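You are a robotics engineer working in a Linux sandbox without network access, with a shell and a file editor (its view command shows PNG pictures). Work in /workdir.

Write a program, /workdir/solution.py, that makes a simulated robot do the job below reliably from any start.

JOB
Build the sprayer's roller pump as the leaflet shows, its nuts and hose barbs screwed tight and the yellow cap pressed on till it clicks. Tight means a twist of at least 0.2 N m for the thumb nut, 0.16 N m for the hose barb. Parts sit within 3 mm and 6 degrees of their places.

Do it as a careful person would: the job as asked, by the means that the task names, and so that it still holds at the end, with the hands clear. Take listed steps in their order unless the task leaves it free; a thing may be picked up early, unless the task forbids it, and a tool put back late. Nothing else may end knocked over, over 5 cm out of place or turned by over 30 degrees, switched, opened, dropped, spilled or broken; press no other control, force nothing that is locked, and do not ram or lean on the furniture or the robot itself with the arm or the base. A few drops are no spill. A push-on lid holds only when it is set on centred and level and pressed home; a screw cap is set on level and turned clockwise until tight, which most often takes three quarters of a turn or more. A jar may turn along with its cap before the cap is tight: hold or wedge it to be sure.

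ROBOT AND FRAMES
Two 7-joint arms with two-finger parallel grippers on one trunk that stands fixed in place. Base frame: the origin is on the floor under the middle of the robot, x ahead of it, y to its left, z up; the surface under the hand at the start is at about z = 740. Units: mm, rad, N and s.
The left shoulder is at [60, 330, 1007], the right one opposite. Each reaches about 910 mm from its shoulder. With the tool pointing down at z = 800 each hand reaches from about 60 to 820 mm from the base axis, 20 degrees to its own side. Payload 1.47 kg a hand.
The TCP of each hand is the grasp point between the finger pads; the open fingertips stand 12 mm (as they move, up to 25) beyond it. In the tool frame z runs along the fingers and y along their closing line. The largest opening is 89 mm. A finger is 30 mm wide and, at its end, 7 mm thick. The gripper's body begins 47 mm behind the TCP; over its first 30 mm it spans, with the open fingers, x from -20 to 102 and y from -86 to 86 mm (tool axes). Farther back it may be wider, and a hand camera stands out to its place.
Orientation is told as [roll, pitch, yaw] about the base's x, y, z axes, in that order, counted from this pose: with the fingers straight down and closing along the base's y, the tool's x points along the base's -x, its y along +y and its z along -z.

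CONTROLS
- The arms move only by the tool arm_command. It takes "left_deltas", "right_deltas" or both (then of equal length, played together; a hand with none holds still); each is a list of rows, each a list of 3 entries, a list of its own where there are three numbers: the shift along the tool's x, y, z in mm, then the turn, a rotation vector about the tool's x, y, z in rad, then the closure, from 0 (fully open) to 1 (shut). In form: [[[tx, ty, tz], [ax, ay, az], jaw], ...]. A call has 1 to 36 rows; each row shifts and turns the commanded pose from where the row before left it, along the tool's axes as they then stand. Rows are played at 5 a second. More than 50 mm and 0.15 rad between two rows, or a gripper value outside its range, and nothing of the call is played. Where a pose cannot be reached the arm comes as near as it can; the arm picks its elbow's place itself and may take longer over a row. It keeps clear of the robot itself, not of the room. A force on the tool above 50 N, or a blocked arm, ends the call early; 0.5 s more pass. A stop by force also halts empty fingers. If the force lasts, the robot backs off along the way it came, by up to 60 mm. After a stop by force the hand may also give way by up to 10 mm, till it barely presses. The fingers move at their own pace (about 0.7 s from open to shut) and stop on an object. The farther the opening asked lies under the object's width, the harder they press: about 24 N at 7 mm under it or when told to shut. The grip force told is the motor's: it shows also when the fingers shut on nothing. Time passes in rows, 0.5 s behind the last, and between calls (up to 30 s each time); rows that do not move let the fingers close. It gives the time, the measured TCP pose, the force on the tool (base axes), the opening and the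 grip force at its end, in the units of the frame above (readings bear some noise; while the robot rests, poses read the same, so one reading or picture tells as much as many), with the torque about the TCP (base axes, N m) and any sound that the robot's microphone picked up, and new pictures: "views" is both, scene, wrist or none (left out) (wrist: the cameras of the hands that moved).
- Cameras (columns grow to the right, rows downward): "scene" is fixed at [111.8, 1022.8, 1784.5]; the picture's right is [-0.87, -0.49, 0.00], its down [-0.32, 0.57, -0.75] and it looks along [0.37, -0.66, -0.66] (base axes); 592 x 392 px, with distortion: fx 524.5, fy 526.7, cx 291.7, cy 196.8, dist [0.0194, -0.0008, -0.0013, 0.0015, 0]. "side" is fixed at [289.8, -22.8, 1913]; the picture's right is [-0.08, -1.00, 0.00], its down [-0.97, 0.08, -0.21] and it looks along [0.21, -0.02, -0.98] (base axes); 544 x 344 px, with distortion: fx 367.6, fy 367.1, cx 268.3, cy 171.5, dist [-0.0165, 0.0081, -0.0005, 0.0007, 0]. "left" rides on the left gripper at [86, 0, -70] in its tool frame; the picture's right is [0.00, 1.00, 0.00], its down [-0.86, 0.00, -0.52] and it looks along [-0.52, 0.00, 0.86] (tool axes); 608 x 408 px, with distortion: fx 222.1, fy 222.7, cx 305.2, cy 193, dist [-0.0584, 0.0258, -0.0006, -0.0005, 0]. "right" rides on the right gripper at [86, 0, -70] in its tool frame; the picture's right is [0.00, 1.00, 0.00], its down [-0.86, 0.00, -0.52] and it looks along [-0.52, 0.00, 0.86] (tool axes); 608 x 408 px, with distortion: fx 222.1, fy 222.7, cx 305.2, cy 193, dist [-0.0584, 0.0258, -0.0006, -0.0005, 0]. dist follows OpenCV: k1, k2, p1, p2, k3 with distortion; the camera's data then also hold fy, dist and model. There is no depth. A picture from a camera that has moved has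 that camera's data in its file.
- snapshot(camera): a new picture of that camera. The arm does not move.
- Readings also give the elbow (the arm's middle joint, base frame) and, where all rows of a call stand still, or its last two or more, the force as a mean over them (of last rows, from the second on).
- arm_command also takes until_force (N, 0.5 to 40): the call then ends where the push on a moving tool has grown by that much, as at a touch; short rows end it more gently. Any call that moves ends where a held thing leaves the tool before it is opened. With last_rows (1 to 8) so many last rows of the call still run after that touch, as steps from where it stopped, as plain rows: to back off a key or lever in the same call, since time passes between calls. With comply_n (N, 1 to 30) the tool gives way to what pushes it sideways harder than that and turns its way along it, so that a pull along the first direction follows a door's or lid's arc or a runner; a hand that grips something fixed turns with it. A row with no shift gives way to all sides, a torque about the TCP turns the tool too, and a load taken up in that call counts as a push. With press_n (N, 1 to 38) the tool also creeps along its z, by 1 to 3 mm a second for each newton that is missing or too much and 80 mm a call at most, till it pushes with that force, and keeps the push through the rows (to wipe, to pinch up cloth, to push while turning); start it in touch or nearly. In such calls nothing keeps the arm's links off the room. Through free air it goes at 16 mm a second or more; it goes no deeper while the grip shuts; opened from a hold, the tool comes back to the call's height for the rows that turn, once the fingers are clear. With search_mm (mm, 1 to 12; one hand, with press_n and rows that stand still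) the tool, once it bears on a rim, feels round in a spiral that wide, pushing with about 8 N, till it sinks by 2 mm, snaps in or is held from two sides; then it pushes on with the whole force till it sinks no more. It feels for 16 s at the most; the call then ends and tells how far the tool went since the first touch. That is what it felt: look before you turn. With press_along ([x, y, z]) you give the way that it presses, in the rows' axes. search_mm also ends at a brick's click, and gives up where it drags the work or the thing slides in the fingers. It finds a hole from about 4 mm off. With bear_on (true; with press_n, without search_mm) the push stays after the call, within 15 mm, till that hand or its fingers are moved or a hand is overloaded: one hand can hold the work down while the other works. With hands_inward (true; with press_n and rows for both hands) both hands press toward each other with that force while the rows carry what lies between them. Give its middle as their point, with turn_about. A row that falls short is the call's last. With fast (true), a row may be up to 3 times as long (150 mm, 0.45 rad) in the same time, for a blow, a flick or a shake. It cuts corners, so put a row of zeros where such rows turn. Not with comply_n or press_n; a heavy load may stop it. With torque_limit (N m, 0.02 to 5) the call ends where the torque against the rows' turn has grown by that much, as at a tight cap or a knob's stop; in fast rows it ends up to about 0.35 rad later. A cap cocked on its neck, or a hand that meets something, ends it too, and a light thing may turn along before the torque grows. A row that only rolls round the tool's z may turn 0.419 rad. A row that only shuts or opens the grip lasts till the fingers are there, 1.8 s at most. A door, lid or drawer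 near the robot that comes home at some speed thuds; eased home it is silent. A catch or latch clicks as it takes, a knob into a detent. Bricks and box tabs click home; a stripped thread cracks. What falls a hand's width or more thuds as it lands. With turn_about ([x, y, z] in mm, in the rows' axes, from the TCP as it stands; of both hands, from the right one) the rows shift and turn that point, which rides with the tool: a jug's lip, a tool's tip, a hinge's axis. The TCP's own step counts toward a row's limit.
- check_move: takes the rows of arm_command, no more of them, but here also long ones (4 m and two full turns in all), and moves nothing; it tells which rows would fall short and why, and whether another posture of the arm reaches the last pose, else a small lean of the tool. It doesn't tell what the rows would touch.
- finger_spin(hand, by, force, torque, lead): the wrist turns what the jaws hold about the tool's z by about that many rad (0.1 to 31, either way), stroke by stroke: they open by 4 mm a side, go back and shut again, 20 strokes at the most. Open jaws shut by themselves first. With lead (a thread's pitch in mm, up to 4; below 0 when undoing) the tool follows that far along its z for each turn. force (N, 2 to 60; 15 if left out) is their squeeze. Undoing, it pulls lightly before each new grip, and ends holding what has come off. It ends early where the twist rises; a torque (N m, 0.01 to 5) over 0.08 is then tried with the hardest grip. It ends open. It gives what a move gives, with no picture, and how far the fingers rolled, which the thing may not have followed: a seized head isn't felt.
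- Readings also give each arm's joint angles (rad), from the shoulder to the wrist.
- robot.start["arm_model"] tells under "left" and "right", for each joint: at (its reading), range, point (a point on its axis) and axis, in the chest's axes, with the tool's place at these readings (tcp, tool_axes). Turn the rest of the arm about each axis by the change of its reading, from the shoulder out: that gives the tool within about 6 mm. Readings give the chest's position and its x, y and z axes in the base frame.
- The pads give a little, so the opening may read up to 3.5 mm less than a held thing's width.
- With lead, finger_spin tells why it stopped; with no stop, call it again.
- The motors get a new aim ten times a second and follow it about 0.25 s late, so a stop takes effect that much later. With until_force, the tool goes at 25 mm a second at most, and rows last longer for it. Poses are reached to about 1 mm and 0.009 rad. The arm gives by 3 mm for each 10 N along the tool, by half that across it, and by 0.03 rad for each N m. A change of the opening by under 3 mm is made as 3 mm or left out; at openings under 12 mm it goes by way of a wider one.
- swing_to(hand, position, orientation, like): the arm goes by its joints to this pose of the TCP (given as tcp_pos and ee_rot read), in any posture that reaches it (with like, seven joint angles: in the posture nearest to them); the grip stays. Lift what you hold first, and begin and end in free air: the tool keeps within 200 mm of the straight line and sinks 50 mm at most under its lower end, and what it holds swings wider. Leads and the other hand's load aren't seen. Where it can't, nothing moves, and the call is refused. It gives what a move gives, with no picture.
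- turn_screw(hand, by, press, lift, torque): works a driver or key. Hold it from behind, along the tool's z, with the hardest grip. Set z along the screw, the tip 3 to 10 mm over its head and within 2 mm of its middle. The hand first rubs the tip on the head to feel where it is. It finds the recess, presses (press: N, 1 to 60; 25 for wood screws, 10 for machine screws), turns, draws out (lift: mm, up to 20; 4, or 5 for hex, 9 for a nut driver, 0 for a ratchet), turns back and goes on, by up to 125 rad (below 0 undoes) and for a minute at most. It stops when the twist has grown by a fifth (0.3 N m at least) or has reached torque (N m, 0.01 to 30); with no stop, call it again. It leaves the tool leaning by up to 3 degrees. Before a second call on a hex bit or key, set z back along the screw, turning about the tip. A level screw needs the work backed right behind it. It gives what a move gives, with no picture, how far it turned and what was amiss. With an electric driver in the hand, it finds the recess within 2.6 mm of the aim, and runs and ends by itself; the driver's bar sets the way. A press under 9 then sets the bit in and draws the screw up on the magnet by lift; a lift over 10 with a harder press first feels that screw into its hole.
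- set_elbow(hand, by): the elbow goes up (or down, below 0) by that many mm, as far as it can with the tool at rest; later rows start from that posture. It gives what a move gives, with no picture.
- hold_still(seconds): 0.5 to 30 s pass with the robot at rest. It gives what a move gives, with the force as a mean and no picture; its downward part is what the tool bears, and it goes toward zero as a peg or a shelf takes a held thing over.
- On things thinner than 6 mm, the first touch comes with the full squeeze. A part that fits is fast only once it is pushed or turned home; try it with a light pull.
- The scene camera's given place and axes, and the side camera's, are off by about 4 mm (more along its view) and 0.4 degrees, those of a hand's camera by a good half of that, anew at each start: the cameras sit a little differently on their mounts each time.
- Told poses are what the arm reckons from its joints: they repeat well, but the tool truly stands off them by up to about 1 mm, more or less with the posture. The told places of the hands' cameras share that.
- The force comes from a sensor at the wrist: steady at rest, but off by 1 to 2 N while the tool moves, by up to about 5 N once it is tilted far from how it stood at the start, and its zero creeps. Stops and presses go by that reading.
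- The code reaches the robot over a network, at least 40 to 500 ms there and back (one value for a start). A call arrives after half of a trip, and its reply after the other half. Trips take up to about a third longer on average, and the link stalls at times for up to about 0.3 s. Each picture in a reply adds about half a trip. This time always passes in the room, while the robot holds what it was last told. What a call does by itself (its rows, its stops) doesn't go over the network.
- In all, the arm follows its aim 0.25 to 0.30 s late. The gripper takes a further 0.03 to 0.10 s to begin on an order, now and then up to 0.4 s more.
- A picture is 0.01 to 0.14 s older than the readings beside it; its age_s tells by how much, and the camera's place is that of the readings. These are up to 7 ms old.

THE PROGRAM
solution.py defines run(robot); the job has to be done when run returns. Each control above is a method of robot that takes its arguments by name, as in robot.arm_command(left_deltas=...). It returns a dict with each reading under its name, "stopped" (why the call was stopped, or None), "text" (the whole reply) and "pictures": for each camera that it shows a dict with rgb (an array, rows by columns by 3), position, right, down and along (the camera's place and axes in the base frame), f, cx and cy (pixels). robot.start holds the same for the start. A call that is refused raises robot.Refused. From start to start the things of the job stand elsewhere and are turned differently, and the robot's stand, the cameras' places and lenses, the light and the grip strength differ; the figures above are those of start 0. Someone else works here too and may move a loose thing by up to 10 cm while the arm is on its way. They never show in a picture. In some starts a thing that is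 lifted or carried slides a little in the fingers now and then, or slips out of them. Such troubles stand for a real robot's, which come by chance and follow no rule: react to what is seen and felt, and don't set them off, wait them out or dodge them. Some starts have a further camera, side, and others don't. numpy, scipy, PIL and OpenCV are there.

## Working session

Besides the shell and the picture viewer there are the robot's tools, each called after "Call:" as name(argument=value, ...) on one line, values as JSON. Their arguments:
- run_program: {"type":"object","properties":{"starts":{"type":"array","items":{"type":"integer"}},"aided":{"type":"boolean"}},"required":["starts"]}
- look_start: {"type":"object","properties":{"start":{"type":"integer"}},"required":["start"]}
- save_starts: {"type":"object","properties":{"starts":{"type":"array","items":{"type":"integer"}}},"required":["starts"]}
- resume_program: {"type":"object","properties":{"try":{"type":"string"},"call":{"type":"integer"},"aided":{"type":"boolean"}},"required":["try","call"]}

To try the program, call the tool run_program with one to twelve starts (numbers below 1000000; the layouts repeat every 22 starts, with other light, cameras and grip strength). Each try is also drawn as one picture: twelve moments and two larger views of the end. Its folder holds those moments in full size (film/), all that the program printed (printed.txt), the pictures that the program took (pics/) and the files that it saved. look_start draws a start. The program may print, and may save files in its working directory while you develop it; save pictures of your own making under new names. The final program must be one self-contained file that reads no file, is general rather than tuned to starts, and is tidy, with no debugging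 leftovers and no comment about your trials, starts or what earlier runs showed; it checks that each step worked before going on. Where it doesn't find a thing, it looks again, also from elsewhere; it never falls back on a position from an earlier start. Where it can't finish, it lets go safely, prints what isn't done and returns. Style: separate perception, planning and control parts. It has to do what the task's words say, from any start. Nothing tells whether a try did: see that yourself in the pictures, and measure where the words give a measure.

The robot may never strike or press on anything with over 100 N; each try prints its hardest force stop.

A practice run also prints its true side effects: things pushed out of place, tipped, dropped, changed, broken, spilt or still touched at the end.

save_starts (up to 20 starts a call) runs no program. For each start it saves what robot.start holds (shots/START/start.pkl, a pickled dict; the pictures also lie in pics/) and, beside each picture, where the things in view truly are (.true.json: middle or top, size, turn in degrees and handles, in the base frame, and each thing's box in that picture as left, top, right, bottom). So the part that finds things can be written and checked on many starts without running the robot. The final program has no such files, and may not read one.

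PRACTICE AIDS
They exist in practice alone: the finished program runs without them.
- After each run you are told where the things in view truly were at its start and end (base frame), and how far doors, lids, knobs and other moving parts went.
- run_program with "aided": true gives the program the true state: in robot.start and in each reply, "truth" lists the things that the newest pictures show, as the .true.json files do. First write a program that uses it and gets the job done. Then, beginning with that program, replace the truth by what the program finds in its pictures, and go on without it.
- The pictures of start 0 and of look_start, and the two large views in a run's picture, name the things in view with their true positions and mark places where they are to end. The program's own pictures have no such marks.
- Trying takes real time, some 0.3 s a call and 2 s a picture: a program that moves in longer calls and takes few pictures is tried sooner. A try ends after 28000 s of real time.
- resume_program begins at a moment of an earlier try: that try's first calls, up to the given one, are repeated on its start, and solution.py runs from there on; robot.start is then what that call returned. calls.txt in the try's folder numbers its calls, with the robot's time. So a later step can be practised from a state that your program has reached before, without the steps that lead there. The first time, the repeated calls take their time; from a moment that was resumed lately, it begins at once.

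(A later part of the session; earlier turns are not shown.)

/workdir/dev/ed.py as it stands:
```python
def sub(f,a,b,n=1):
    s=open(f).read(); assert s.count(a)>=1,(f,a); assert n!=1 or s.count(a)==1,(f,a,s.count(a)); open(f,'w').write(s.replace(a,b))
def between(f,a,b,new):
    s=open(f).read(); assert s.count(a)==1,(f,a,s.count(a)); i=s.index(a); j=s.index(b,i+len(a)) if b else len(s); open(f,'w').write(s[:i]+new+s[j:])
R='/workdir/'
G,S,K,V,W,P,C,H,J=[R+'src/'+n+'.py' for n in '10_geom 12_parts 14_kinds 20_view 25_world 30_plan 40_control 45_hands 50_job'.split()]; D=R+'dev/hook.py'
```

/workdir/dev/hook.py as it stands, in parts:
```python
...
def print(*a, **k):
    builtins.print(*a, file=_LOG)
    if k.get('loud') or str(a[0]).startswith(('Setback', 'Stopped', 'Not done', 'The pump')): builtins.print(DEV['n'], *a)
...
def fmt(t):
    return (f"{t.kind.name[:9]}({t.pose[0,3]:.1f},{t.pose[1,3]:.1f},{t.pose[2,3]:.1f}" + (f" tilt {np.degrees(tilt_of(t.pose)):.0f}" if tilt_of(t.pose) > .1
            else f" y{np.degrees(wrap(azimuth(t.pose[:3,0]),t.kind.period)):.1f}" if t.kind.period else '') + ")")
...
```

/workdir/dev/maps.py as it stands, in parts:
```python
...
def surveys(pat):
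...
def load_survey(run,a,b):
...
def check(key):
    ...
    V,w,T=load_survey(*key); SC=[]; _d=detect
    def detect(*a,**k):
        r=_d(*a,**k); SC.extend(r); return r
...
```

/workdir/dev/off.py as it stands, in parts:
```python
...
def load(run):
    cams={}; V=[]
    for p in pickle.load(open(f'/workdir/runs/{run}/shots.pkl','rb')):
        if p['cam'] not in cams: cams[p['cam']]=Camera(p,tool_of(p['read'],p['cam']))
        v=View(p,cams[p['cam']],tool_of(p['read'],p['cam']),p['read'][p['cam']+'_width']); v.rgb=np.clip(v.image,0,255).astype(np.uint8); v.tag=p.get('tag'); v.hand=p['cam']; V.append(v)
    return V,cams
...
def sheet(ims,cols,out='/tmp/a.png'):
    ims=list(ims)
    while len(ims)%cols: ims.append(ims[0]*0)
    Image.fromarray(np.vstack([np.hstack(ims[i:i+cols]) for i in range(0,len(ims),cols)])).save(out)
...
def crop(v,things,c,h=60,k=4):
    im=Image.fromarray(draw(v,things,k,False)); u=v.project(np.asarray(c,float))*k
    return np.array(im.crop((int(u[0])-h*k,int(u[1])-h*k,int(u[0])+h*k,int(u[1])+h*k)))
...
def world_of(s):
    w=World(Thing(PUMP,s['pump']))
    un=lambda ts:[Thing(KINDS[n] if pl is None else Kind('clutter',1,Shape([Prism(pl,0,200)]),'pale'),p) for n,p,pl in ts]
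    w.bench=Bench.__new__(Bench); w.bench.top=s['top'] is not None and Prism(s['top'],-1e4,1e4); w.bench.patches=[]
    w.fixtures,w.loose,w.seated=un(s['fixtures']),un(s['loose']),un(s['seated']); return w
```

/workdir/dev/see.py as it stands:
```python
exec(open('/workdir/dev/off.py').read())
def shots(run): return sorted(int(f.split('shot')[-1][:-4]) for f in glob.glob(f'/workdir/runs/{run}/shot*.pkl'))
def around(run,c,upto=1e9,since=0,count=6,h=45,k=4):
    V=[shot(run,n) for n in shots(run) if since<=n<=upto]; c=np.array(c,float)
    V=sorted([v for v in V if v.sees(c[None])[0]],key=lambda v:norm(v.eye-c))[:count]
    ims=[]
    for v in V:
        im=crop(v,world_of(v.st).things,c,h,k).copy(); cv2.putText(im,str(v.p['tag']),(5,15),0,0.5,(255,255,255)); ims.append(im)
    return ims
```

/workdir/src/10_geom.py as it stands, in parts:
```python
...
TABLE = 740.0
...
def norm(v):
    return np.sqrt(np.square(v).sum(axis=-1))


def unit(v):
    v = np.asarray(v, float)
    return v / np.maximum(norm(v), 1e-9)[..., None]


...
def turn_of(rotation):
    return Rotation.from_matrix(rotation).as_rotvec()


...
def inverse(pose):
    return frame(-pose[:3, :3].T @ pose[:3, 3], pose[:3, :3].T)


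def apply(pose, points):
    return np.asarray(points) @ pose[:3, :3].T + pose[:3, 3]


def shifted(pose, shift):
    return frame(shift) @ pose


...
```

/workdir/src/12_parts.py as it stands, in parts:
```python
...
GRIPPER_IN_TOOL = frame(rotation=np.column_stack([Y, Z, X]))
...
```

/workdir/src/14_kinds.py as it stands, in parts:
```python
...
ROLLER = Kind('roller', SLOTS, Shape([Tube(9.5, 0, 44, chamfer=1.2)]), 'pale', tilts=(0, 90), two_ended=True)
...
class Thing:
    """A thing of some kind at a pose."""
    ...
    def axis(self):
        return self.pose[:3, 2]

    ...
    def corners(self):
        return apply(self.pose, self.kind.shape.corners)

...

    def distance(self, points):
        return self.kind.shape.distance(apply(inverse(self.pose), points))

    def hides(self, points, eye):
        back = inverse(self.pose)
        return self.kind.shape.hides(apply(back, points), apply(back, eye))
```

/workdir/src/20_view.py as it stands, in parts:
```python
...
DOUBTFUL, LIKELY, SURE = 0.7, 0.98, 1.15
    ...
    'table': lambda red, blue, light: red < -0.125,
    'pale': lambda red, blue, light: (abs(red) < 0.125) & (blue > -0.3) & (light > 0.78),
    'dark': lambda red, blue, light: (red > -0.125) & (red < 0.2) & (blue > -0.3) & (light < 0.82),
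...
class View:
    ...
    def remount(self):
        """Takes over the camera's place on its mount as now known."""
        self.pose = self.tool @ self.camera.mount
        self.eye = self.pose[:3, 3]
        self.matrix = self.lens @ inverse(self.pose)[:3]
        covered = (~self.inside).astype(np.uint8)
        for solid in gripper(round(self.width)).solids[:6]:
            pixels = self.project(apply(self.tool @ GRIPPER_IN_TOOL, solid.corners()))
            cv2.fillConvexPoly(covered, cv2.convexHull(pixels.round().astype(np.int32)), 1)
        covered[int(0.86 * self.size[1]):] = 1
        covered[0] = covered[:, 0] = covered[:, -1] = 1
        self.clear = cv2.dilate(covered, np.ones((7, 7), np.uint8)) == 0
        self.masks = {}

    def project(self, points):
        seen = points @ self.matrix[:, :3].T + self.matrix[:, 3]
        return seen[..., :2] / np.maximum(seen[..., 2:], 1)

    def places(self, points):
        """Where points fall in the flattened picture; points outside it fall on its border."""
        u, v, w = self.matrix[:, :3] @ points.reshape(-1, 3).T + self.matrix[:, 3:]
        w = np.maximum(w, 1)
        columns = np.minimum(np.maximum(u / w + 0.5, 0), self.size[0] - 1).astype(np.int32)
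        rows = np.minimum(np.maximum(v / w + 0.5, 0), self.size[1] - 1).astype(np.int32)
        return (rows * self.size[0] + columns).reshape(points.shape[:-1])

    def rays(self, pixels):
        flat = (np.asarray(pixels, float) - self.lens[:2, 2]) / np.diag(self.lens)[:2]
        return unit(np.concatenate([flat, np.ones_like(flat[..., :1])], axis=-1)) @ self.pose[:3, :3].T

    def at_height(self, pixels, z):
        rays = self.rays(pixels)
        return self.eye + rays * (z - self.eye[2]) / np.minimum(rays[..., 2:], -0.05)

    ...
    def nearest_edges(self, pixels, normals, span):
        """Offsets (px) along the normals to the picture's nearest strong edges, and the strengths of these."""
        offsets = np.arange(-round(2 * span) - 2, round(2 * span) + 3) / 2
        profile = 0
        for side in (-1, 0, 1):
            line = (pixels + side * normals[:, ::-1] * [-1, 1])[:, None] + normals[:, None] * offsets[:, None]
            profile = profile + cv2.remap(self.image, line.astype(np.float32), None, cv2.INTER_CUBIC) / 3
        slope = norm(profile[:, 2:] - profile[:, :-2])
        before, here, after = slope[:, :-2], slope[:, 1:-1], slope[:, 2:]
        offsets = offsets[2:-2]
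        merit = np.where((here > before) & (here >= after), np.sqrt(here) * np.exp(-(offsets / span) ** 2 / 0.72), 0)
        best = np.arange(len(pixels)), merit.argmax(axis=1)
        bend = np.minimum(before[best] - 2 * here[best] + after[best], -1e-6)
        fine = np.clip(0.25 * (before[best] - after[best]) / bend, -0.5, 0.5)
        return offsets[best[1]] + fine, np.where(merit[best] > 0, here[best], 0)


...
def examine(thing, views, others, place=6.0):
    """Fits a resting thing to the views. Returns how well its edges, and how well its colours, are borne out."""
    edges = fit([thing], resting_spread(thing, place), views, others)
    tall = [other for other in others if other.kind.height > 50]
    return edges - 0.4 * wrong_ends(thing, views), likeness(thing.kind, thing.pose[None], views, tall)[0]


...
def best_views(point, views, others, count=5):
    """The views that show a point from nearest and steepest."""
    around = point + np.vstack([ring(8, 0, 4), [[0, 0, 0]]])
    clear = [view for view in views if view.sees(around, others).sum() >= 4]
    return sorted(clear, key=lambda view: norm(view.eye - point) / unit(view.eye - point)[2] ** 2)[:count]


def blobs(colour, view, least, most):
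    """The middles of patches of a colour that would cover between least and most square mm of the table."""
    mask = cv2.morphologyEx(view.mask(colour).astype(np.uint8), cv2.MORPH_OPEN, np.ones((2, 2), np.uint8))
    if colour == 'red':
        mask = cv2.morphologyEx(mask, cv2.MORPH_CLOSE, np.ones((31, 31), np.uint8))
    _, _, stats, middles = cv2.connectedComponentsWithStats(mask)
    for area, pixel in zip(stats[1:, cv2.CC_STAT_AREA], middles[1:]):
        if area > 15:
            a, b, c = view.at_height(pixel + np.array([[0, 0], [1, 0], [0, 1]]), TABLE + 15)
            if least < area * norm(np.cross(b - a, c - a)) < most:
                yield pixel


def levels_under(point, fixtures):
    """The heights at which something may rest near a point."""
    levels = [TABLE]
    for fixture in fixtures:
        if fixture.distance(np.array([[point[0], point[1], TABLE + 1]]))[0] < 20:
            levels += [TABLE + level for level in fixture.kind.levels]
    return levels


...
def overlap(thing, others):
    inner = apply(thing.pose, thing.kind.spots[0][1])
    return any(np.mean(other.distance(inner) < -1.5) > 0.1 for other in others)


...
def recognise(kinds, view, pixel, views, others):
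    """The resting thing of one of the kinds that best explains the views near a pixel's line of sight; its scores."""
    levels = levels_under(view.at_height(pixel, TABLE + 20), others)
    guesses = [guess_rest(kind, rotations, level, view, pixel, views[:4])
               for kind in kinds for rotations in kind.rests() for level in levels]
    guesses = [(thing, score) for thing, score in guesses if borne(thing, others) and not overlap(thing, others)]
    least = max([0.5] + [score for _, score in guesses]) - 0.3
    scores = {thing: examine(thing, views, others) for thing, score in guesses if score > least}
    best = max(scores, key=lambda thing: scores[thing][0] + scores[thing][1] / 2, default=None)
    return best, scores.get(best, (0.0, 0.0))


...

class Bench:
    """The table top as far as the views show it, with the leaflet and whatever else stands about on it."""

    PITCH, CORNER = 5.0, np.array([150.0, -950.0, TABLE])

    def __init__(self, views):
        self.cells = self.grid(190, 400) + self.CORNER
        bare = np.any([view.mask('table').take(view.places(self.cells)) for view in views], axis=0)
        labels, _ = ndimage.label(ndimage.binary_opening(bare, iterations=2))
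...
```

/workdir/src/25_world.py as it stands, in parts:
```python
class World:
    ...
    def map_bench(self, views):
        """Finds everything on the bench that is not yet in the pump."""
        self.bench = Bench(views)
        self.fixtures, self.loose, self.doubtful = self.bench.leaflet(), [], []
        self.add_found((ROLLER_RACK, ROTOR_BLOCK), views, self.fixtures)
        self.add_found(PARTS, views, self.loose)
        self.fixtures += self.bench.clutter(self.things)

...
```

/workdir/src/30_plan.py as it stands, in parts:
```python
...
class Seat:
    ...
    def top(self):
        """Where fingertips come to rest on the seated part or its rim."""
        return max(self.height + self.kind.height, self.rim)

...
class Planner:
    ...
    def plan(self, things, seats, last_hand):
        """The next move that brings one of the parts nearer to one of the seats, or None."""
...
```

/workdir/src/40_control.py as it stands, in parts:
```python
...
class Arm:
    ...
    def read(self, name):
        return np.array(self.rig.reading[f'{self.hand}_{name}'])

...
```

```bash
cd /workdir; cat > /tmp/h.py <<'E'
import glob,re,numpy as np
for d in sorted(glob.glob('/workdir/runs/02[578]_*')):
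    S={}
    for l in open(d+'/log.txt'):
        if '# held' in l:
            f=[float(x) for x in re.findall(r'-?\d+\.\d*',l)]; k=l.split()[3]
            S.setdefault(k,[]).append(f[13])
            if abs(f[9])>2.2 or abs(f[11])>5 or (len(f)>16 and abs(f[16])>2.2 and abs(f[16])<30): print('  ',d[-11:],re.sub(' +',' ',l.split('|',2)[0]+l.split('|',2)[2]).strip())
    print(d[-11:],{k:(min(v),round(float(np.median(v)),2)) for k,v in S.items()})
E
python /tmp/h.py | tr -d "'" | cut -c1-200
```

```text
   025_start23 # held 98 rolle [-2.45 -0.03 2.6 ] [ 0. 4.1 -0. ] 0.81 true [ 0.11 -0.48 -0.08] tilt 1
   025_start23 # held 123 rolle [-2.59 0.04 2.68] [ 0. 3.9 -0. ] 0.91 true [ 0.08 -0.35 -0.6 ] tilt 0
   025_start23 # held 251 rolle [-2.53 0.06 2.48] [-0. 3.1 0. ] 0.83 true [-0.5 -0.12 0.28] tilt 1
   025_start23 # held 639 seal [-2.46 -0.02 2.47] [-0. -2.3 -0. ] 0.81 true [-0.34 0.34 0.14] tilt 0
025_start23 {rotor: (0.74, 0.77), rolle: (0.6, 0.77), end: (0.64, 0.65), thumb: (0.8, 0.89), seal: (0.8, 0.81), beari: (0.9, 0.91), hose: (0.63, 0.66), cap: (0.67, 0.68)}
   025_start24 # held 124 rolle [0.55 0.02 0.79] [ 0. 5.2 -0. ] 0.69 true [0.79 0.22 0.04] tilt 0
   025_start24 # held 150 rolle [-1.9 -0.01 2.52] [ 0. 3.9 -0. ] 0.78 true [ 0.62 -0.07 -0.13] tilt 0
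   025_start24 # held 296 rolle [0.16 0.02 0.78] [ 0. 6. -0.] 0.72 true [0.49 0.69 0.7 ] tilt 0
025_start24 {rotor: (0.82, 0.83), rolle: (0.49, 0.76), end: (0.63, 0.64), thumb: (0.8, 0.89), seal: (0.81, 0.82), beari: (0.89, 0.9), hose: (0.58, 0.62), cap: (0.59, 0.65)}
   025_start25 # held 53 rotor [ 7.5 0.15 -1.05] [-0.2 15. 1.5] 0.82 true [ 6.76 1.33 -0.77] tilt 15
   025_start25 # held 136 rolle [-2.39 0.01 2.74] [ 0. 3.5 -0. ] 0.90 true [0.12 1.17 0.67] tilt 0
   025_start25 # held 159 rolle [-2.68 0. 3.07] [ 0. 3.9 -0. ] 0.89 true [-0.35 0.42 0.19] tilt 0
   025_start25 # held 185 rolle [ 2. 0. -2.51] [-0. -1.3 -0. ] 0.75 true [-0.54 -0.32 0.36] tilt 0
   025_start25 # held 255 rolle [ 0.37 -0.01 1.54] [ 0. 5.3 -0. ] 0.64 true [1.02 0.28 0.07] tilt 0
   025_start25 # held 257 rolle [-1.77 -0.05 2.38] [ 0. 3.8 -0. ] 0.71 true [ 0.16 -0.22 -0.66] tilt 0
025_start25 {rotor: (0.76, 0.82), rolle: (0.6, 0.74), end: (0.64, 0.65), thumb: (0.8, 0.87), seal: (0.74, 0.75), beari: (0.96, 0.97), hose: (0.58, 0.61), cap: (0.83, 0.84)}
   025_start26 # held 75 rolle [-2.37 0.04 2.91] [ 0. 3.5 -0. ] 0.90 true [ 0.68 -0.75 -0.22] tilt 0
   025_start26 # held 77 rolle [-2.4 0. 2.56] [ 0. 3.7 -0. ] 0.96 true [ 0.05 -0.19 -0.34] tilt 0
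   025_start26 # held 99 rolle [-0.83 0.04 1.4 ] [-0. 5.1 0. ] 0.71 true [ 0.06 -0. 0.09] tilt 0
   025_start26 # held 101 rolle [-2.33 0.02 2.55] [-0. 3.8 0. ] 0.84 true [ 0.31 0.15 -0. ] tilt 0
   025_start26 # held 122 rolle [-0.51 0.04 1.48] [-0. 5.2 0. ] 0.79 true [ 0.46 -0.62 -0.25] tilt 0
   025_start26 # held 124 rolle [-2.41 0.01 2.74] [ 0. 3.8 -0. ] 0.86 true [-0.37 -0.48 0.24] tilt 0
   025_start26 # held 145 rolle [0.25 0.03 1.45] [ 0. 5.4 -0.1] 0.76 true [ 0.09 -0.47 -0.12] tilt 0
   025_start26 # held 147 rolle [-2.47 0. 2.6 ] [ 0. 3.2 -0. ] 0.76 true [-0.14 -0.2 -0.05] tilt 0
   025_start26 # held 170 rolle [-2.19 0.03 2.67] [ 0. 3.6 -0. ] 0.80 true [-0.12 -0.34 0.8 ] tilt 0
   025_start26 # held 193 rolle [-2.01 0.03 2.21] [-0. 3.3 0. ] 0.88 true [-0.2 -0.38 0.06] tilt 0
   025_start26 # held 214 rolle [0.08 0.03 3.06] [-0. -0.3 0. ] 0.72 true [ 0.21 -0.23 2.76] tilt 0
   025_start26 # held 238 rolle [-1.66 0.02 2.36] [ 0. 3.3 -0. ] 0.88 true [ 0.08 -0.24 -0.15] tilt 0
025_start26 {rotor: (0.8, 0.8), rolle: (0.64, 0.8), end: (0.65, 0.65), thumb: (0.8, 0.87)}
   025_start27 # held 88 rolle [-2.38 -0.01 2.75] [-0. 3.3 0. ] 0.92 true [-0.47 -0.53 -0.26] tilt 0
   025_start27 # held 111 rolle [-1.77 0.03 2.9 ] [ 0. 3.5 -0. ] 0.92 true [0.48 0.29 1.1 ] tilt 1
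   025_start27 # held 160 rolle [-2.46 0.11 2.75] [-0. 3.9 0.1] 0.80 true [-0.27 0.21 0.69] tilt 1
   025_start27 # held 228 rolle [-0.92 0.09 1.54] [ 0. 5.1 -0. ] 0.71 true [-0.53 -0.6 0.17] tilt 0
   025_start27 # held 264 rolle [-0.67 -0.01 1.73] [ 0. 5.2 -0. ] 0.55 true [-0.85 1.24 0.18] tilt 0
   025_start27 # held 312 end p [-0.22 -0.15 2.68] [ 0.1 1.2 -1.6] 0.65 true [-0.02 -0.2 2.39] tilt 1
   025_start27 # held 628 seal [-2.87 0.22 3.19] [ 0. -3.4 0. ] 0.75 true [-0.04 0.24 0.1 ] tilt 0
   025_start27 # held 630 seal [-2.23 0.18 2.4 ] [ 0. -1.7 0. ] 0.74 true [ 0.05 -0.36 0.16] tilt 0
   025_start27 # held 693 hose [-1.22 0.11 4.98] [ 0.1 3. -0.1] 0.63
025_start27 {rotor: (0.78, 0.8), rolle: (0.55, 0.7), end: (0.64, 0.65), thumb: (0.83, 0.9), seal: (0.74, 0.74), beari: (0.92, 0.93), hose: (0.61, 0.64), cap: (0.7, 0.7)}
   025_start28 # held 202 rolle [ 2.57 0.06 -2.38] [ 0. -0.2 0. ] 0.65 true [-0.17 0.59 0.58] tilt 0
   025_start28 # held 275 rolle [-2.75 -0.01 2.61] [-0. 3.8 0. ] 0.86 true [-0.22 -0.7 0.14] tilt 0
   025_start28 # held 277 rolle [ 1.17 0.05 -2.54] [-0. 2.1 0. ] 0.80 true [0.15 0.67 0.35] tilt 0
   025_start28 # held 313 rolle [-2.6 0.09 2.64] [-0. 3.6 0. ] 0.85 true [ 0. -0.11 -0.04] tilt 0
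025_start28 {rotor: (0.69, 0.75), rolle: (0.57, 0.7), end: (0.63, 0.64), thumb: (0.83, 0.9)}
   027_start31 # held 257 rotor [-1.54 0.48 5.73] [-0.3 -2.4 0.1] 0.77
   027_start31 # held 280 rolle [-2.49 0.08 2.52] [-0. 3.3 0. ] 0.93
   027_start31 # held 330 rolle [-2.11 -0.07 2.24] [ 0. 3.6 -0. ] 0.98
   027_start31 # held 354 rolle [ 2.22 -0.03 -2.51] [ 0. -2. 0.] 0.83
   027_start31 # held 377 rolle [-2.05 -0.03 2.4 ] [ 0. 3.5 -0. ] 0.86
   027_start31 # held 398 rolle [-0.2 -0.02 1.42] [-0. 5.4 0. ] 0.77
   027_start31 # held 400 rolle [-2.38 -0.04 2.6 ] [ 0. 3.6 -0. ] 0.74
   027_start31 # held 435 rolle [-2.22 -0.01 2.63] [-0. 3.3 0. ] 0.93
027_start31 {rotor: (0.73, 0.75), rolle: (0.56, 0.82), end: (0.65, 0.66), thumb: (0.85, 0.89), seal: (0.79, 0.8), beari: (0.89, 0.9), hose: (0.61, 0.67), cap: (0.71, 0.71)}
   028_start35 # held 147 rolle [-0.44 0. 0.64] [-0. 5.4 0. ] 0.70 true [-0.1 -1.14 -0.01] tilt 0
   028_start35 # held 149 rolle [-2.13 0.02 2.28] [-0. 4. 0.] 0.77 true [ 0.02 -0.68 0.11] tilt 0
   028_start35 # held 192 rolle [ 0.58 -0.03 0.31] [ 0. 5.5 -0. ] 0.56 true [-0.15 -0.43 -0.78] tilt 0
   028_start35 # held 237 rolle [-2.02 -0.07 2.24] [ 0. 3.1 -0. ] 0.87 true [ 0.45 0.03 -0.15] tilt 0
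028_start35 {rotor: (0.77, 0.79), rolle: (0.56, 0.78), end: (0.69, 0.69), thumb: (0.88, 0.91), seal: (0.78, 0.79), beari: (0.85, 0.86), hose: (0.56, 0.64), cap: (0.73, 0.73)}
   028_start36 # held 123 rolle [-2.3 0.01 3.06] [-0. 3.8 0. ] 0.90 true [ 0.45 0.27 -0.22] tilt 0
   028_start36 # held 147 rolle [ 0.63 -0.01 0.48] [ 0. 5.1 -0.1] 0.76 true [ 0.82 -0.54 -0.85] tilt 1
   028_start36 # held 170 rolle [0.93 0.06 0.79] [-0. 5.4 0. ] 0.71 true [ 1.81 0.32 -0.51] tilt 1
   028_start36 # held 194 rolle [0.26 0.02 1.03] [ 0. 5.6 -0. ] 0.67 true [ 0.81 0.23 -0.28] tilt 0
   028_start36 # held 659 seal [-1.44 0.1 3.92] [-0. -2.3 -0. ] 0.79 true [ 0.5 -0.57 1.78] tilt 0
028_start36 {rotor: (0.79, 0.8), rolle: (0.67, 0.79), end: (0.66, 0.67), thumb: (0.79, 0.91), seal: (0.79, 0.8), beari: (0.83, 0.85), hose: (0.58, 0.67), cap: (0.68, 0.69)}
   028_start37 # held 123 rolle [ 2.23 -0.01 -2.39] [ 0. 0.5 -0. ] 0.60 true [-0.49 -0.25 -0.81] tilt 1
   028_start37 # held 169 rolle [-0.62 0.01 0.52] [-0. 5.1 0. ] 0.72 true [-0.66 0.54 0.6 ] tilt 0
   028_start37 # held 192 rolle [0.38 0.01 1.1 ] [ 0. 5.7 -0. ] 0.74 true [ 2.14 -1.15 -1.16] tilt 0
   028_start37 # held 194 rolle [-2.05 -0.01 2.4 ] [ 0. 3.6 -0. ] 0.84 true [-0.32 -0.49 -0.18] tilt 0
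   028_start37 # held 215 rolle [-2.12 0.06 2.37] [-0. 3.4 0. ] 0.87 true [ 0.16 -0.45 0.28] tilt 0
   028_start37 # held 217 rolle [ 2.15 0.02 -2.32] [ 0. -2. 0.] 0.81 true [ 0.46 -0.04 0.09] tilt 0
   028_start37 # held 449 rolle [-2.48 0.08 2.22] [-0. 3.2 0. ] 0.91 true [ 0.34 0.05 -0.26] tilt 180
   028_start37 # held 451 rolle [-2.02 0.05 2.22] [-0. 3.3 0. ] 0.94 true [0.17 0.3 0.06] tilt 180
   028_start37 # held 1107 hose [ 3.02 -0.05 -4.92] [ 0. -1.9 -0.3] 0.48
028_start37 {rotor: (0.79, 0.8), rolle: (0.47, 0.78), end: (0.63, 0.64), thumb: (0.86, 0.91), seal: (0.8, 0.8), beari: (0.82, 0.83), hose: (0.44, 0.55), cap: (0.73, 0.73)}
   028_start38 # held 77 rolle [ 1.01 0. -2.33] [ 0. 1.6 -0. ] 0.79 true [ 0.13 -0.08 -0.15] tilt 0
   028_start38 # held 200 rolle [ 1.1 -0.02 0.89] [ 0. 5.5 -0.1] 0.60 true [-0.16 0.16 0.42] tilt 0
   028_start38 # held 202 rolle [ 1.69 0.06 -2.67] [ 0. -1.4 0. ] 0.69 true [ 0.07 0.21 -1.48] tilt 0
028_start38 {rotor: (0.77, 0.78), rolle: (0.6, 0.77)}
   028_start39 # held 124 rolle [-2.41 -0.05 2.45] [-0. 3.4 0. ] 0.90 true [-0.08 -0.19 -0.25] tilt 0
   028_start39 # held 150 rolle [-2.16 -0.07 2.24] [ 0. 3.6 -0. ] 0.89 true [ 0.6 0.02 -0.52] tilt 0
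   028_start39 # held 172 rolle [-0.81 -0.03 0.79] [ 0. 5.2 -0. ] 0.56 true [ 0.04 -0.39 -0.47] tilt 0
   028_start39 # held 340 rolle [-2.38 0.04 2.9 ] [ 0. 3.2 -0. ] 0.88 true [0.43 0.39 1.08] tilt 180
028_start39 {rotor: (0.83, 0.83), rolle: (0.56, 0.81), end: (0.64, 0.65), thumb: (0.84, 0.9), seal: (0.82, 0.83), beari: (0.86, 0.86), hose: (0.66, 0.67), cap: (0.69, 0.7)}
   028_start40 # held 99 rolle [-2.13 -0.06 2.75] [-0. 3.3 0. ] 0.57 true [-0.08 0.36 0.03] tilt 0
   028_start40 # held 123 rolle [-3.06 -0.02 3.18] [-0. 4.8 0. ] 0.76 true [-1.11 0.37 -0.18] tilt 0
   028_start40 # held 125 rolle [-2.64 -0.03 2.56] [ 0. 4.4 -0. ] 0.74 true [-0.95 0.37 -0.08] tilt 0
   028_start40 # held 286 rolle [-0.58 -0.05 1.44] [ 0. 5.4 -0. ] 0.64 true [-0.6 -0.01 0.42] tilt 0
   028_start40 # held 288 rolle [-2.13 -0.06 2.48] [-0. 4.3 0. ] 0.75 true [-0.34 0.83 0.1 ] tilt 0
   028_start40 # held 309 rolle [0.44 0.04 0.82] [-0. 6. 0.1] 0.73 true [ 0.37 0.07 -1.17] tilt 0
   028_start40 # held 311 rolle [-1.98 -0.03 2.26] [-0. 3.9 0. ] 0.73 true [-0.02 0.31 0.11] tilt 0
   028_start40 # held 562 rolle [-3.61 -0.18 2.53] [ 0. 4.1 -0.1] 0.88 true [-0.78 0.05 -0.61] tilt 0
   028_start40 # held 588 rolle [ 1.45 0.08 -2.77] [ 0. 1.8 -0. ] 0.69 true [-0.17 0.37 0.27] tilt 0
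   028_start40 # held 978 seal [-2.97 -0.09 2.76] [ 0. -2.6 0. ] 0.71 true [-0.42 0.06 -1.18] tilt 0
   028_start40 # held 980 seal [-2.18 -0.02 2.43] [ 0. -2.6 0. ] 0.72 true [-0.24 0.12 0.7 ] tilt 0
   028_start40 # held 1235 hose [0.7 0.05 1.33] [-0.1 10.1 -0. ] 0.35
   028_start40 # held 1356 hose [-1.97 -0.09 2.24] [-0. 2.4 0. ] 0.60
028_start40 {rotor: (0.71, 0.71), rolle: (0.26, 0.69), end: (0.59, 0.59), thumb: (0.23, 0.77), seal: (0.71, 0.71), beari: (0.8, 0.82), hose: (0.27, 0.44), cap: (0.65, 0.66)}
   028_start41 # held 150 rolle [-2.78 0.01 2.72] [ 0. 3.7 -0. ] 0.89 true [-0.02 -0. 0.66] tilt 0
   028_start41 # held 229 rolle [-0.53 -0.02 1.55] [-0. 5.5 0. ] 0.85 true [ 0.53 -0.11 0.3 ] tilt 0
   028_start41 # held 252 rolle [-2.16 -0.01 2.52] [-0. 3.2 0. ] 0.76 true [-0.15 -0.51 -0.58] tilt 0
   028_start41 # held 286 rolle [-2.72 0.05 2.63] [0. 3.5 0. ] 0.93 true [ 0.19 -0.17 0.04] tilt 0
   028_start41 # held 324 rolle [-2.03 -0.02 2.43] [ 0. 3.8 -0. ] 0.95 true [ 0.1 -0.65 -0.16] tilt 180
028_start41 {rotor: (0.84, 0.84), rolle: (0.64, 0.85), end: (0.65, 0.65), thumb: (0.8, 0.87), seal: (0.7, 0.71), beari: (0.79, 0.81), hose: (0.62, 0.67), cap: (0.73, 0.75)}
   028_start42 # held 98 rolle [-2.49 0.04 2.83] [-0. 3.8 0. ] 0.83 true [ 0.08 0.09 -0.45] tilt 0
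   028_start42 # held 181 rolle [-0.09 0.04 0.88] [-0. 5.1 0. ] 0.63 true [ 0.4 -0.13 0.15] tilt 0
   028_start42 # held 218 rolle [-2.91 0.01 3.15] [ 0. 3.8 -0. ] 0.87 true [ 0.59 0.63 -0.03] tilt 0
   028_start42 # held 256 rolle [-1.94 -0. 2.61] [ 0. 3.3 -0. ] 0.88 true [ 0.88 -0.57 -0.04] tilt 0
   028_start42 # held 294 rolle [-2.81 0.02 3.05] [-0. 4. 0.] 0.91 true [-0.06 -0.23 0.08] tilt 0
   028_start42 # held 886 hose [-0.29 0.11 4.94] [-0. 3.7 0.9] 0.70
028_start42 {rotor: (0.75, 0.77), rolle: (0.63, 0.8), end: (0.61, 0.62), thumb: (0.74, 0.88), seal: (0.82, 0.82), beari: (0.92, 0.92), hose: (0.61, 0.69), cap: (0.7, 0.7)}
   028_start43 # held 169 rolle [0.14 0.02 1.02] [-0. 5.2 0. ] 0.73 true [ 0.58 -0.05 0.13] tilt 0
028_start43 {rotor: (0.68, 0.71), rolle: (0.61, 0.75), end: (0.66, 0.67), thumb: (0.81, 0.91), seal: (0.82, 0.82), beari: (0.87, 0.88), hose: (0.61, 0.7), cap: (0.59, 0.65)}
   028_start44 # held 75 rolle [-2.73 -0.05 2.84] [ 0. 4.3 -0. ] 0.87 true [ 0.45 0.32 -0.27] tilt 0
   028_start44 # held 152 rolle [ 2.25 -0.04 -2.5 ] [-0. -2.1 -0. ] 0.86 true [ 0.57 -0.52 -0.31] tilt 0
   028_start44 # held 174 rolle [-1.96 0.02 2.52] [ 0. 3.1 -0. ] 0.92 true [ 0.66 -0.27 0.38] tilt 0
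   028_start44 # held 200 rolle [-3.02 -0.01 3.08] [ 0. 3.4 -0. ] 0.91 true [-0.32 0.04 0.12] tilt 0
   028_start44 # held 388 rolle [-2.27 -0.06 2.79] [ 0. 3. -0.1] 0.87 true [ 0.15 -0.03 0.41] tilt 179
   028_start44 # held 472 end p [-0.05 -0.01 2.24] [-0.1 0.4 2.3] 0.61 true [0.5 1.2 1.69] tilt 0
   028_start44 # held 862 seal [-2.2 0.05 2.39] [ 0. -3.1 0. ] 0.79 true [ 0.4 0.4 -0.28] tilt 0
   028_start44 # held 942 hose [-0.78 0.07 3.08] [0. 2.5 0.1] 0.77
028_start44 {rotor: (0.71, 0.76), rolle: (0.6, 0.86), end: (0.61, 0.62), thumb: (0.9, 0.92), seal: (0.77, 0.78), beari: (0.8, 0.83), hose: (0.69, 0.76), cap: (0.71, 0.72)}
```

```bash
cd /workdir; export OMP_NUM_THREADS=1 OPENBLAS_NUM_THREADS=1; time python dev/maps.py "028_start38,028_start40" "keys[:3]+[k for k in keys if '40' in k[0]][:6]" | tr -d "'" | cut -c1-420
```

```text
28_start38 0 27s e0.9 {seal: 1}   [seal true [725. 176. 744.] 0 got None]
28_start38 123 39s e1.5 {hose barb: 1} [roller[1.15](962.1,681.6,749.5 tilt 90), roller[1.08](756.1,-16.0,750.0 tilt 90)]  [roller true [753. -16. 749.] 90 got roller(756.1,-16.0,750.0 tilt 90), roller true [720.  -6. 749.] 90 got roller(756.1,-16.0,750.0 tilt 90)]
28_start38 266 23s e1.8 {roller: 1}  (unused, [roller[0.95](718.1,6.4,739.9)]) [roller true [754. -16. 749.] 90 got roller(756.9,-16.3,749.5 tilt 90), roller true [720.  -6. 749.] 90 got roller(756.9,-16.3,749.5 tilt 90)]
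28_start40 0 51s e2.5 {roller: 2} [roller[1.14](411.1,-133.3,740.3), roller[1.07](464.4,-104.0,740.2), hose b[1.15](696.9,66.4,756.7 tilt 98)] (unused, [roller[0.93](489.4,-32.7,740.2)]) [roller true [446.  12. 762.] 0 got None, roller true [489. -32. 762.] 0 got None, roller true [ 466. -107.  762.] 0 got roller(464.4,-104.0,740.2), roller true [ 669. -452.  762.] 0 got roller(665.6,-449.3,740.4), roller true [ 459.
28_start40 155 47s e2.7 {roller: 3} [end pl[1.11](409.9,453.3,739.3 y11.3), roller[1.10](717.8,-18.3,740.0), hose b[1.12](696.9,66.6,755.9 tilt 97)] (unused, [roller[0.98](931.2,-458.4,749.5 tilt 90), roller[0.97](446.3,11.8,739.9)]) [roller true [446.  12. 762.] 0 got None, roller true [489. -32. 762.] 0 got None, roller true [391.  39. 762.] 0 got None, thumb nut true [ 376. -217.  751.] 0 got thumb (376.3,-212.7,7
28_start40 226 46s e2.2 {roller: 2} [hose b[1.02](695.5,66.8,757.0 tilt 98)] (unused, [roller[0.95](490.1,-31.7,740.0)]) [roller true [489. -32. 762.] 0 got None, roller true [390.  37. 762.] 0 got None, thumb nut true [ 376. -217.  751.] 0 got thumb (373.2,-215.2,740.6)]
28_start40 340 52s e2.0 {roller: 2} [hose b[1.15](696.7,66.3,756.2 tilt 97)] (unused, [roller[0.92](489.3,-33.2,740.2)]) [roller true [489. -32. 762.] 0 got None, roller true [355.  40. 762.] 0 got None, thumb nut true [ 376. -217.  751.] 0 got thumb (375.4,-214.3,741.2)]
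28_start40 428 29s e2.0 {roller: 1} [roller[1.02](489.1,-32.5,740.0), bearin[1.02](423.9,189.1,740.0)] (unused, [roller[0.91](921.8,-460.5,749.5 tilt 90)]) [roller true [355.  40. 762.] 0 got None, thumb nut true [ 376. -217.  751.] 0 got thumb (375.9,-213.2,741.5)]
28_start40 502 43s e2.4 {roller: 2} [hose b[1.09](696.5,66.5,756.3 tilt 97)] (unused, [roller[0.92](354.6,40.9,740.1)]) [roller true [355.  76. 762.] 0 got None, roller true [355.  40. 762.] 0 got None, thumb nut true [743. -98. 751.] 0 got thumb (739.4,-98.2,739.7)]
real	3m23.503s
user	6m2.870s
sys	0m0.609s
```

```bash
cd /workdir; cp -r src /tmp/src_028; cat > /tmp/e.py <<'E'
exec(open('/workdir/dev/ed.py').read())
sub(V,"""    'pale': lambda red, blue, light: (abs(red) < 0.125) & (blue > -0.3) & (light > 0.78),""",
"""    'pale': lambda red, blue, light: ((red > -0.125) & (red < 0.125 - 0.2 * blue) & (blue > -0.28 - 0.7 * red)
                                      & (light > np.clip(0.9 + 1.5 * blue - red, 0.5, 0.78))),""")
sub(V,"""        return offsets[best[1]] + fine, np.where(merit[best] > 0, here[best], 0)""",
"""        in_shade = np.maximum(1, np.sqrt(200 / (norm(profile[:, 2:-2][best]) + 20)))
        return offsets[best[1]] + fine, np.where(merit[best] > 0, here[best] * in_shade, 0)""")
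between(V,"def blobs(","def levels_under",'''def blobs(colour, view, reach, explained=None):
    """The middles of patches of a colour that may be things of some reach.

    With a list of things that explain some of the picture, these are left out and long patches are halved.
    """
    mask = view.mask(colour).astype(np.uint8)
    for thing in explained or []:
        cv2.fillConvexPoly(mask, view.silhouette(thing.corners), 0)
    mask = cv2.morphologyEx(mask, cv2.MORPH_OPEN, np.ones((2 if explained is None else 4,) * 2, np.uint8))
    if colour == 'red':
        mask = cv2.morphologyEx(mask, cv2.MORPH_CLOSE, np.ones((31, 31), np.uint8))
    _, labels, stats, middles = cv2.connectedComponentsWithStats(mask)
    for label in 1 + np.flatnonzero(stats[1:, cv2.CC_STAT_AREA] > 15):
        a, b, c = view.at_height(middles[label] + np.array([[0, 0], [1, 0], [0, 1]]), TABLE + 15)
        size = stats[label, cv2.CC_STAT_AREA] * norm(np.cross(b - a, c - a)) / reach ** 2
        if explained is not None and 2 < size < 8:
            pixels = np.argwhere(labels == label)[:, ::-1]
            along = (pixels - middles[label]) @ np.linalg.eigh(np.cov(pixels.T))[1][:, 1]
            yield from (pixels[side * along > 0].mean(axis=0) for side in (-1, 1))
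        elif 0.15 < size < 4:
            yield middles[label]


''')
sub(V,"""            pixels = self.project(apply(self.tool @ GRIPPER_IN_TOOL, solid.corners()))
            cv2.fillConvexPoly(covered, cv2.convexHull(pixels.round().astype(np.int32)), 1)""",
"""            cv2.fillConvexPoly(covered, self.silhouette(apply(self.tool @ GRIPPER_IN_TOOL, solid.corners())), 1)""")
sub(V,"""    def places(self, points):""","""    def silhouette(self, points):
        return cv2.convexHull(self.project(points).round().clip(-5000, 5000).astype(np.int32))

    def places(self, points):""")
between(V,"def detect(","class Bench",'''def detect(kinds, views, known, wanted=on_bench, enough=1):
    """Finds resting things of some kinds that share a colour. Returns them with their scores, the surest first.

    If the patches of that colour do not yield enough, it goes on to what is left of them, for things may touch.
    """
    colour, reach = kinds[0].colour, max(kind.shape.reach for kind in kinds)
    found, sure = [], []
    for leftovers in (False, True):
        explained = [thing for thing in known + sure if thing.kind.colour == colour] if leftovers else None
        seeds = [(view, pixel) for view in views if len(sure) < enough for pixel in blobs(colour, view, reach, explained)]
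        tried = []
        for view, pixel in sorted(seeds, key=lambda seed: seed[0].rays(seed[1])[2]):
            spot, others = view.at_height(pixel, TABLE + 20), known + sure
            if len(sure) == enough or not wanted(spot) or sum(norm(spot - other) < 0.5 * reach for other in tried) > 1:
                continue
            if any(other.hides(spot[None] - 10 * unit(view.eye - spot), view.eye)[0]
                   for other in others if other.kind.colour == colour or other.kind.height > 30):
                continue
            tried.append(spot)
            thing, scores = recognise(kinds, view, pixel, best_views(spot, views, known) or [view], others)
            found += [(sum(scores), thing)] * int(sum(scores) > DOUBTFUL)
            sure += [thing] * int(sum(scores) > SURE)
    distinct = []
    for score, thing in sorted(found, key=lambda pair: -pair[0]):
        if not overlap(thing, [other for _, other in distinct]):
            distinct.append((score, thing))
    return distinct


''')
sub(V,"""    best = max(scores, key=lambda thing: scores[thing][0] + scores[thing][1] / 2, default=None)
    return best, scores.get(best, (0.0, 0.0))""","""    if not scores:
        return None, (0.0, 0.0)

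    def merit(thing):
        return scores[thing][0] + scores[thing][1] / 2

    best = max(scores, key=merit)
    if scores[best][0] < 0.6 and sum(scores[best]) > DOUBTFUL:
        scores.update({thing: examine(thing, views, others) for thing in best.slid() if not overlap(thing, others)})
        best = max(scores, key=merit)
    return best, scores[best]""")
sub(K,"""    def distance(self, points):
        return self.kind.shape.distance(apply(inv""","""    def slid(self):
        \"\"\"A lying thing, slid some way along its length to either side.\"\"\"
        way = unit(self.axis * [1, 1, 0]) * self.kind.height
        return [Thing(self.kind, shifted(self.pose, share * way)) for share in (-0.4, -0.2, 0.2, 0.4)
                if abs(self.axis[2]) < 0.5]

    def distance(self, points):
        return self.kind.shape.distance(apply(inv""")
E
python /tmp/e.py; export OMP_NUM_THREADS=1 OPENBLAS_NUM_THREADS=1; time python dev/maps.py "028_start38,028_start40" "keys[:3]+[k for k in keys if '40' in k[0]][:5]" | tr -d "'" | cut -c1-520
```

```text
28_start38 0 82s e0.9 {seal: 1}   [seal true [725. 176. 744.] 0 got None]
28_start38 123 34s e1.2    [roller true [720.  -6. 749.] 90 got roller(774.1,-13.9,750.0 tilt 90)]
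28_start38 266 31s e0.8   (unused, [roller[0.98](911.3,684.2,749.5 tilt 90)]) 
28_start40 0 56s e1.9  [roller[1.13](446.0,12.0,740.1)]  [roller true [ 466. -107.  762.] 0 got roller(464.5,-104.0,740.3), roller true [ 669. -452.  762.] 0 got roller(665.6,-449.3,740.4), roller true [ 459. -194.  762.] 0 got roller(457.0,-191.4,740.3), thumb nut true [ 376. -217.  751.] 0 got thumb (375.0,-214.0,740.5)]
28_start40 155 45s e1.8  [roller[1.14](490.3,-32.2,740.2)] (unused, [roller[1.03](931.4,-458.5,749.5 tilt 90), roller[1.00](203.0,461.9,749.7 tilt 90), roller[0.90](566.6,-87.7,757.5 tilt 90)]) [thumb nut true [ 376. -217.  751.] 0 got thumb (376.3,-212.7,741.2)]
28_start40 226 55s e1.6  [roller[1.05](389.8,37.4,740.2)] (unused, [roller[0.96](947.9,-508.4,749.6 tilt 90)]) [thumb nut true [ 376. -217.  751.] 0 got thumb (373.2,-215.2,740.6)]
28_start40 340 46s e1.2    
28_start40 428 53s e1.7  [roller[1.14](356.1,41.9,740.6)] (unused, [roller[0.96](921.6,-460.5,749.5 tilt 90), roller[0.93](919.2,-477.2,749.6 tilt 90)]) [thumb nut true [ 376. -217.  751.] 0 got thumb (375.8,-213.2,741.5)]
real	4m0.346s
user	6m46.391s
sys	0m0.497s
```

```bash
cd /workdir; cat > /tmp/h.py <<'E'
__name__='x'
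exec(open('/workdir/dev/maps.py').read())
ims=[]
def show(V,c,things,n=2,h=40,k=4):
    c=np.array(c,float)
    for v in best_views(c,V,[])[:n]: ims.append(crop(v,things,c,h,k))
V,w,T=load_survey(*surveys('028_start38')[1]); w.map_bench(V); print([fmt(t) for t in w.loose if t.kind is ROLLER],[fmt(t) for t in w.doubtful]); print(w.bench.top.plan.round().tolist())
show(V,(730,-10,750),w.things); show(V,(940,682,750),w.things)
V,w,T=load_survey(*surveys('028_start40')[1]); w=world_of(V[0].st)
show(V,(931,-458,750),[]); show(V,(376,-217,750),w.things)
sheet(ims,4)
for r in ('028_start40','028_start39','028_start38'):
    k=surveys(r)[0]; a,b=(pickle.load(open(f'/workdir/runs/{r}/state{n}.pkl','rb')) for n in k[1:])
    for h in ('left','right'): d=inverse(a['arms'][h][2])@b['arms'][h][2]; print(r,h,d[:3,3],np.degrees(turn_of(d[:3,:3])))
E
python /tmp/h.py
```

```text
['roller(683.1,-79.7,740.1)', 'roller(732.2,-175.7,739.6)', 'roller(710.8,33.8,740.1)', 'roller(604.8,-323.1,739.6)', 'roller(774.1,-13.9,750.0 tilt 90)', 'roller(962.3,681.7,749.5 tilt 90)'] ['roller(924.9,-365.9,749.3 tilt 90)', 'roller(567.6,200.3,757.5 tilt 90)', 'hose b(571.4,177.0,748.0 y2.9)']
[[1035.0, 590.0], [1020.0, 715.0], [1010.0, 725.0], [750.0, 795.0], [220.0, 795.0], [210.0, 785.0], [205.0, 650.0], [200.0, 115.0], [200.0, 110.0], [205.0, -305.0], [210.0, -565.0], [215.0, -585.0], [225.0, -595.0], [740.0, -595.0], [915.0, -530.0], [930.0, -515.0], [940.0, -495.0], [1030.0, -265.0], [1035.0, -250.0]]
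028_start40 left [ 3.98 -0.38  3.31] [-0.06  0.02 -0.07]
028_start40 right [-0.01 -2.12  6.58] [-0.23  0.38  0.25]
028_start39 left [2.45 0.26 2.  ] [-0.21 -0.07 -0.06]
028_start39 right [-3.22  0.53 -0.71] [-0.03 -0.03  0.04]
028_start38 left [-1.81 -0.41 -4.8 ] [0.01 0.03 0.06]
028_start38 right [-0.16  0.16 -0.78] [-0.07 -0.05 -0.05]
```

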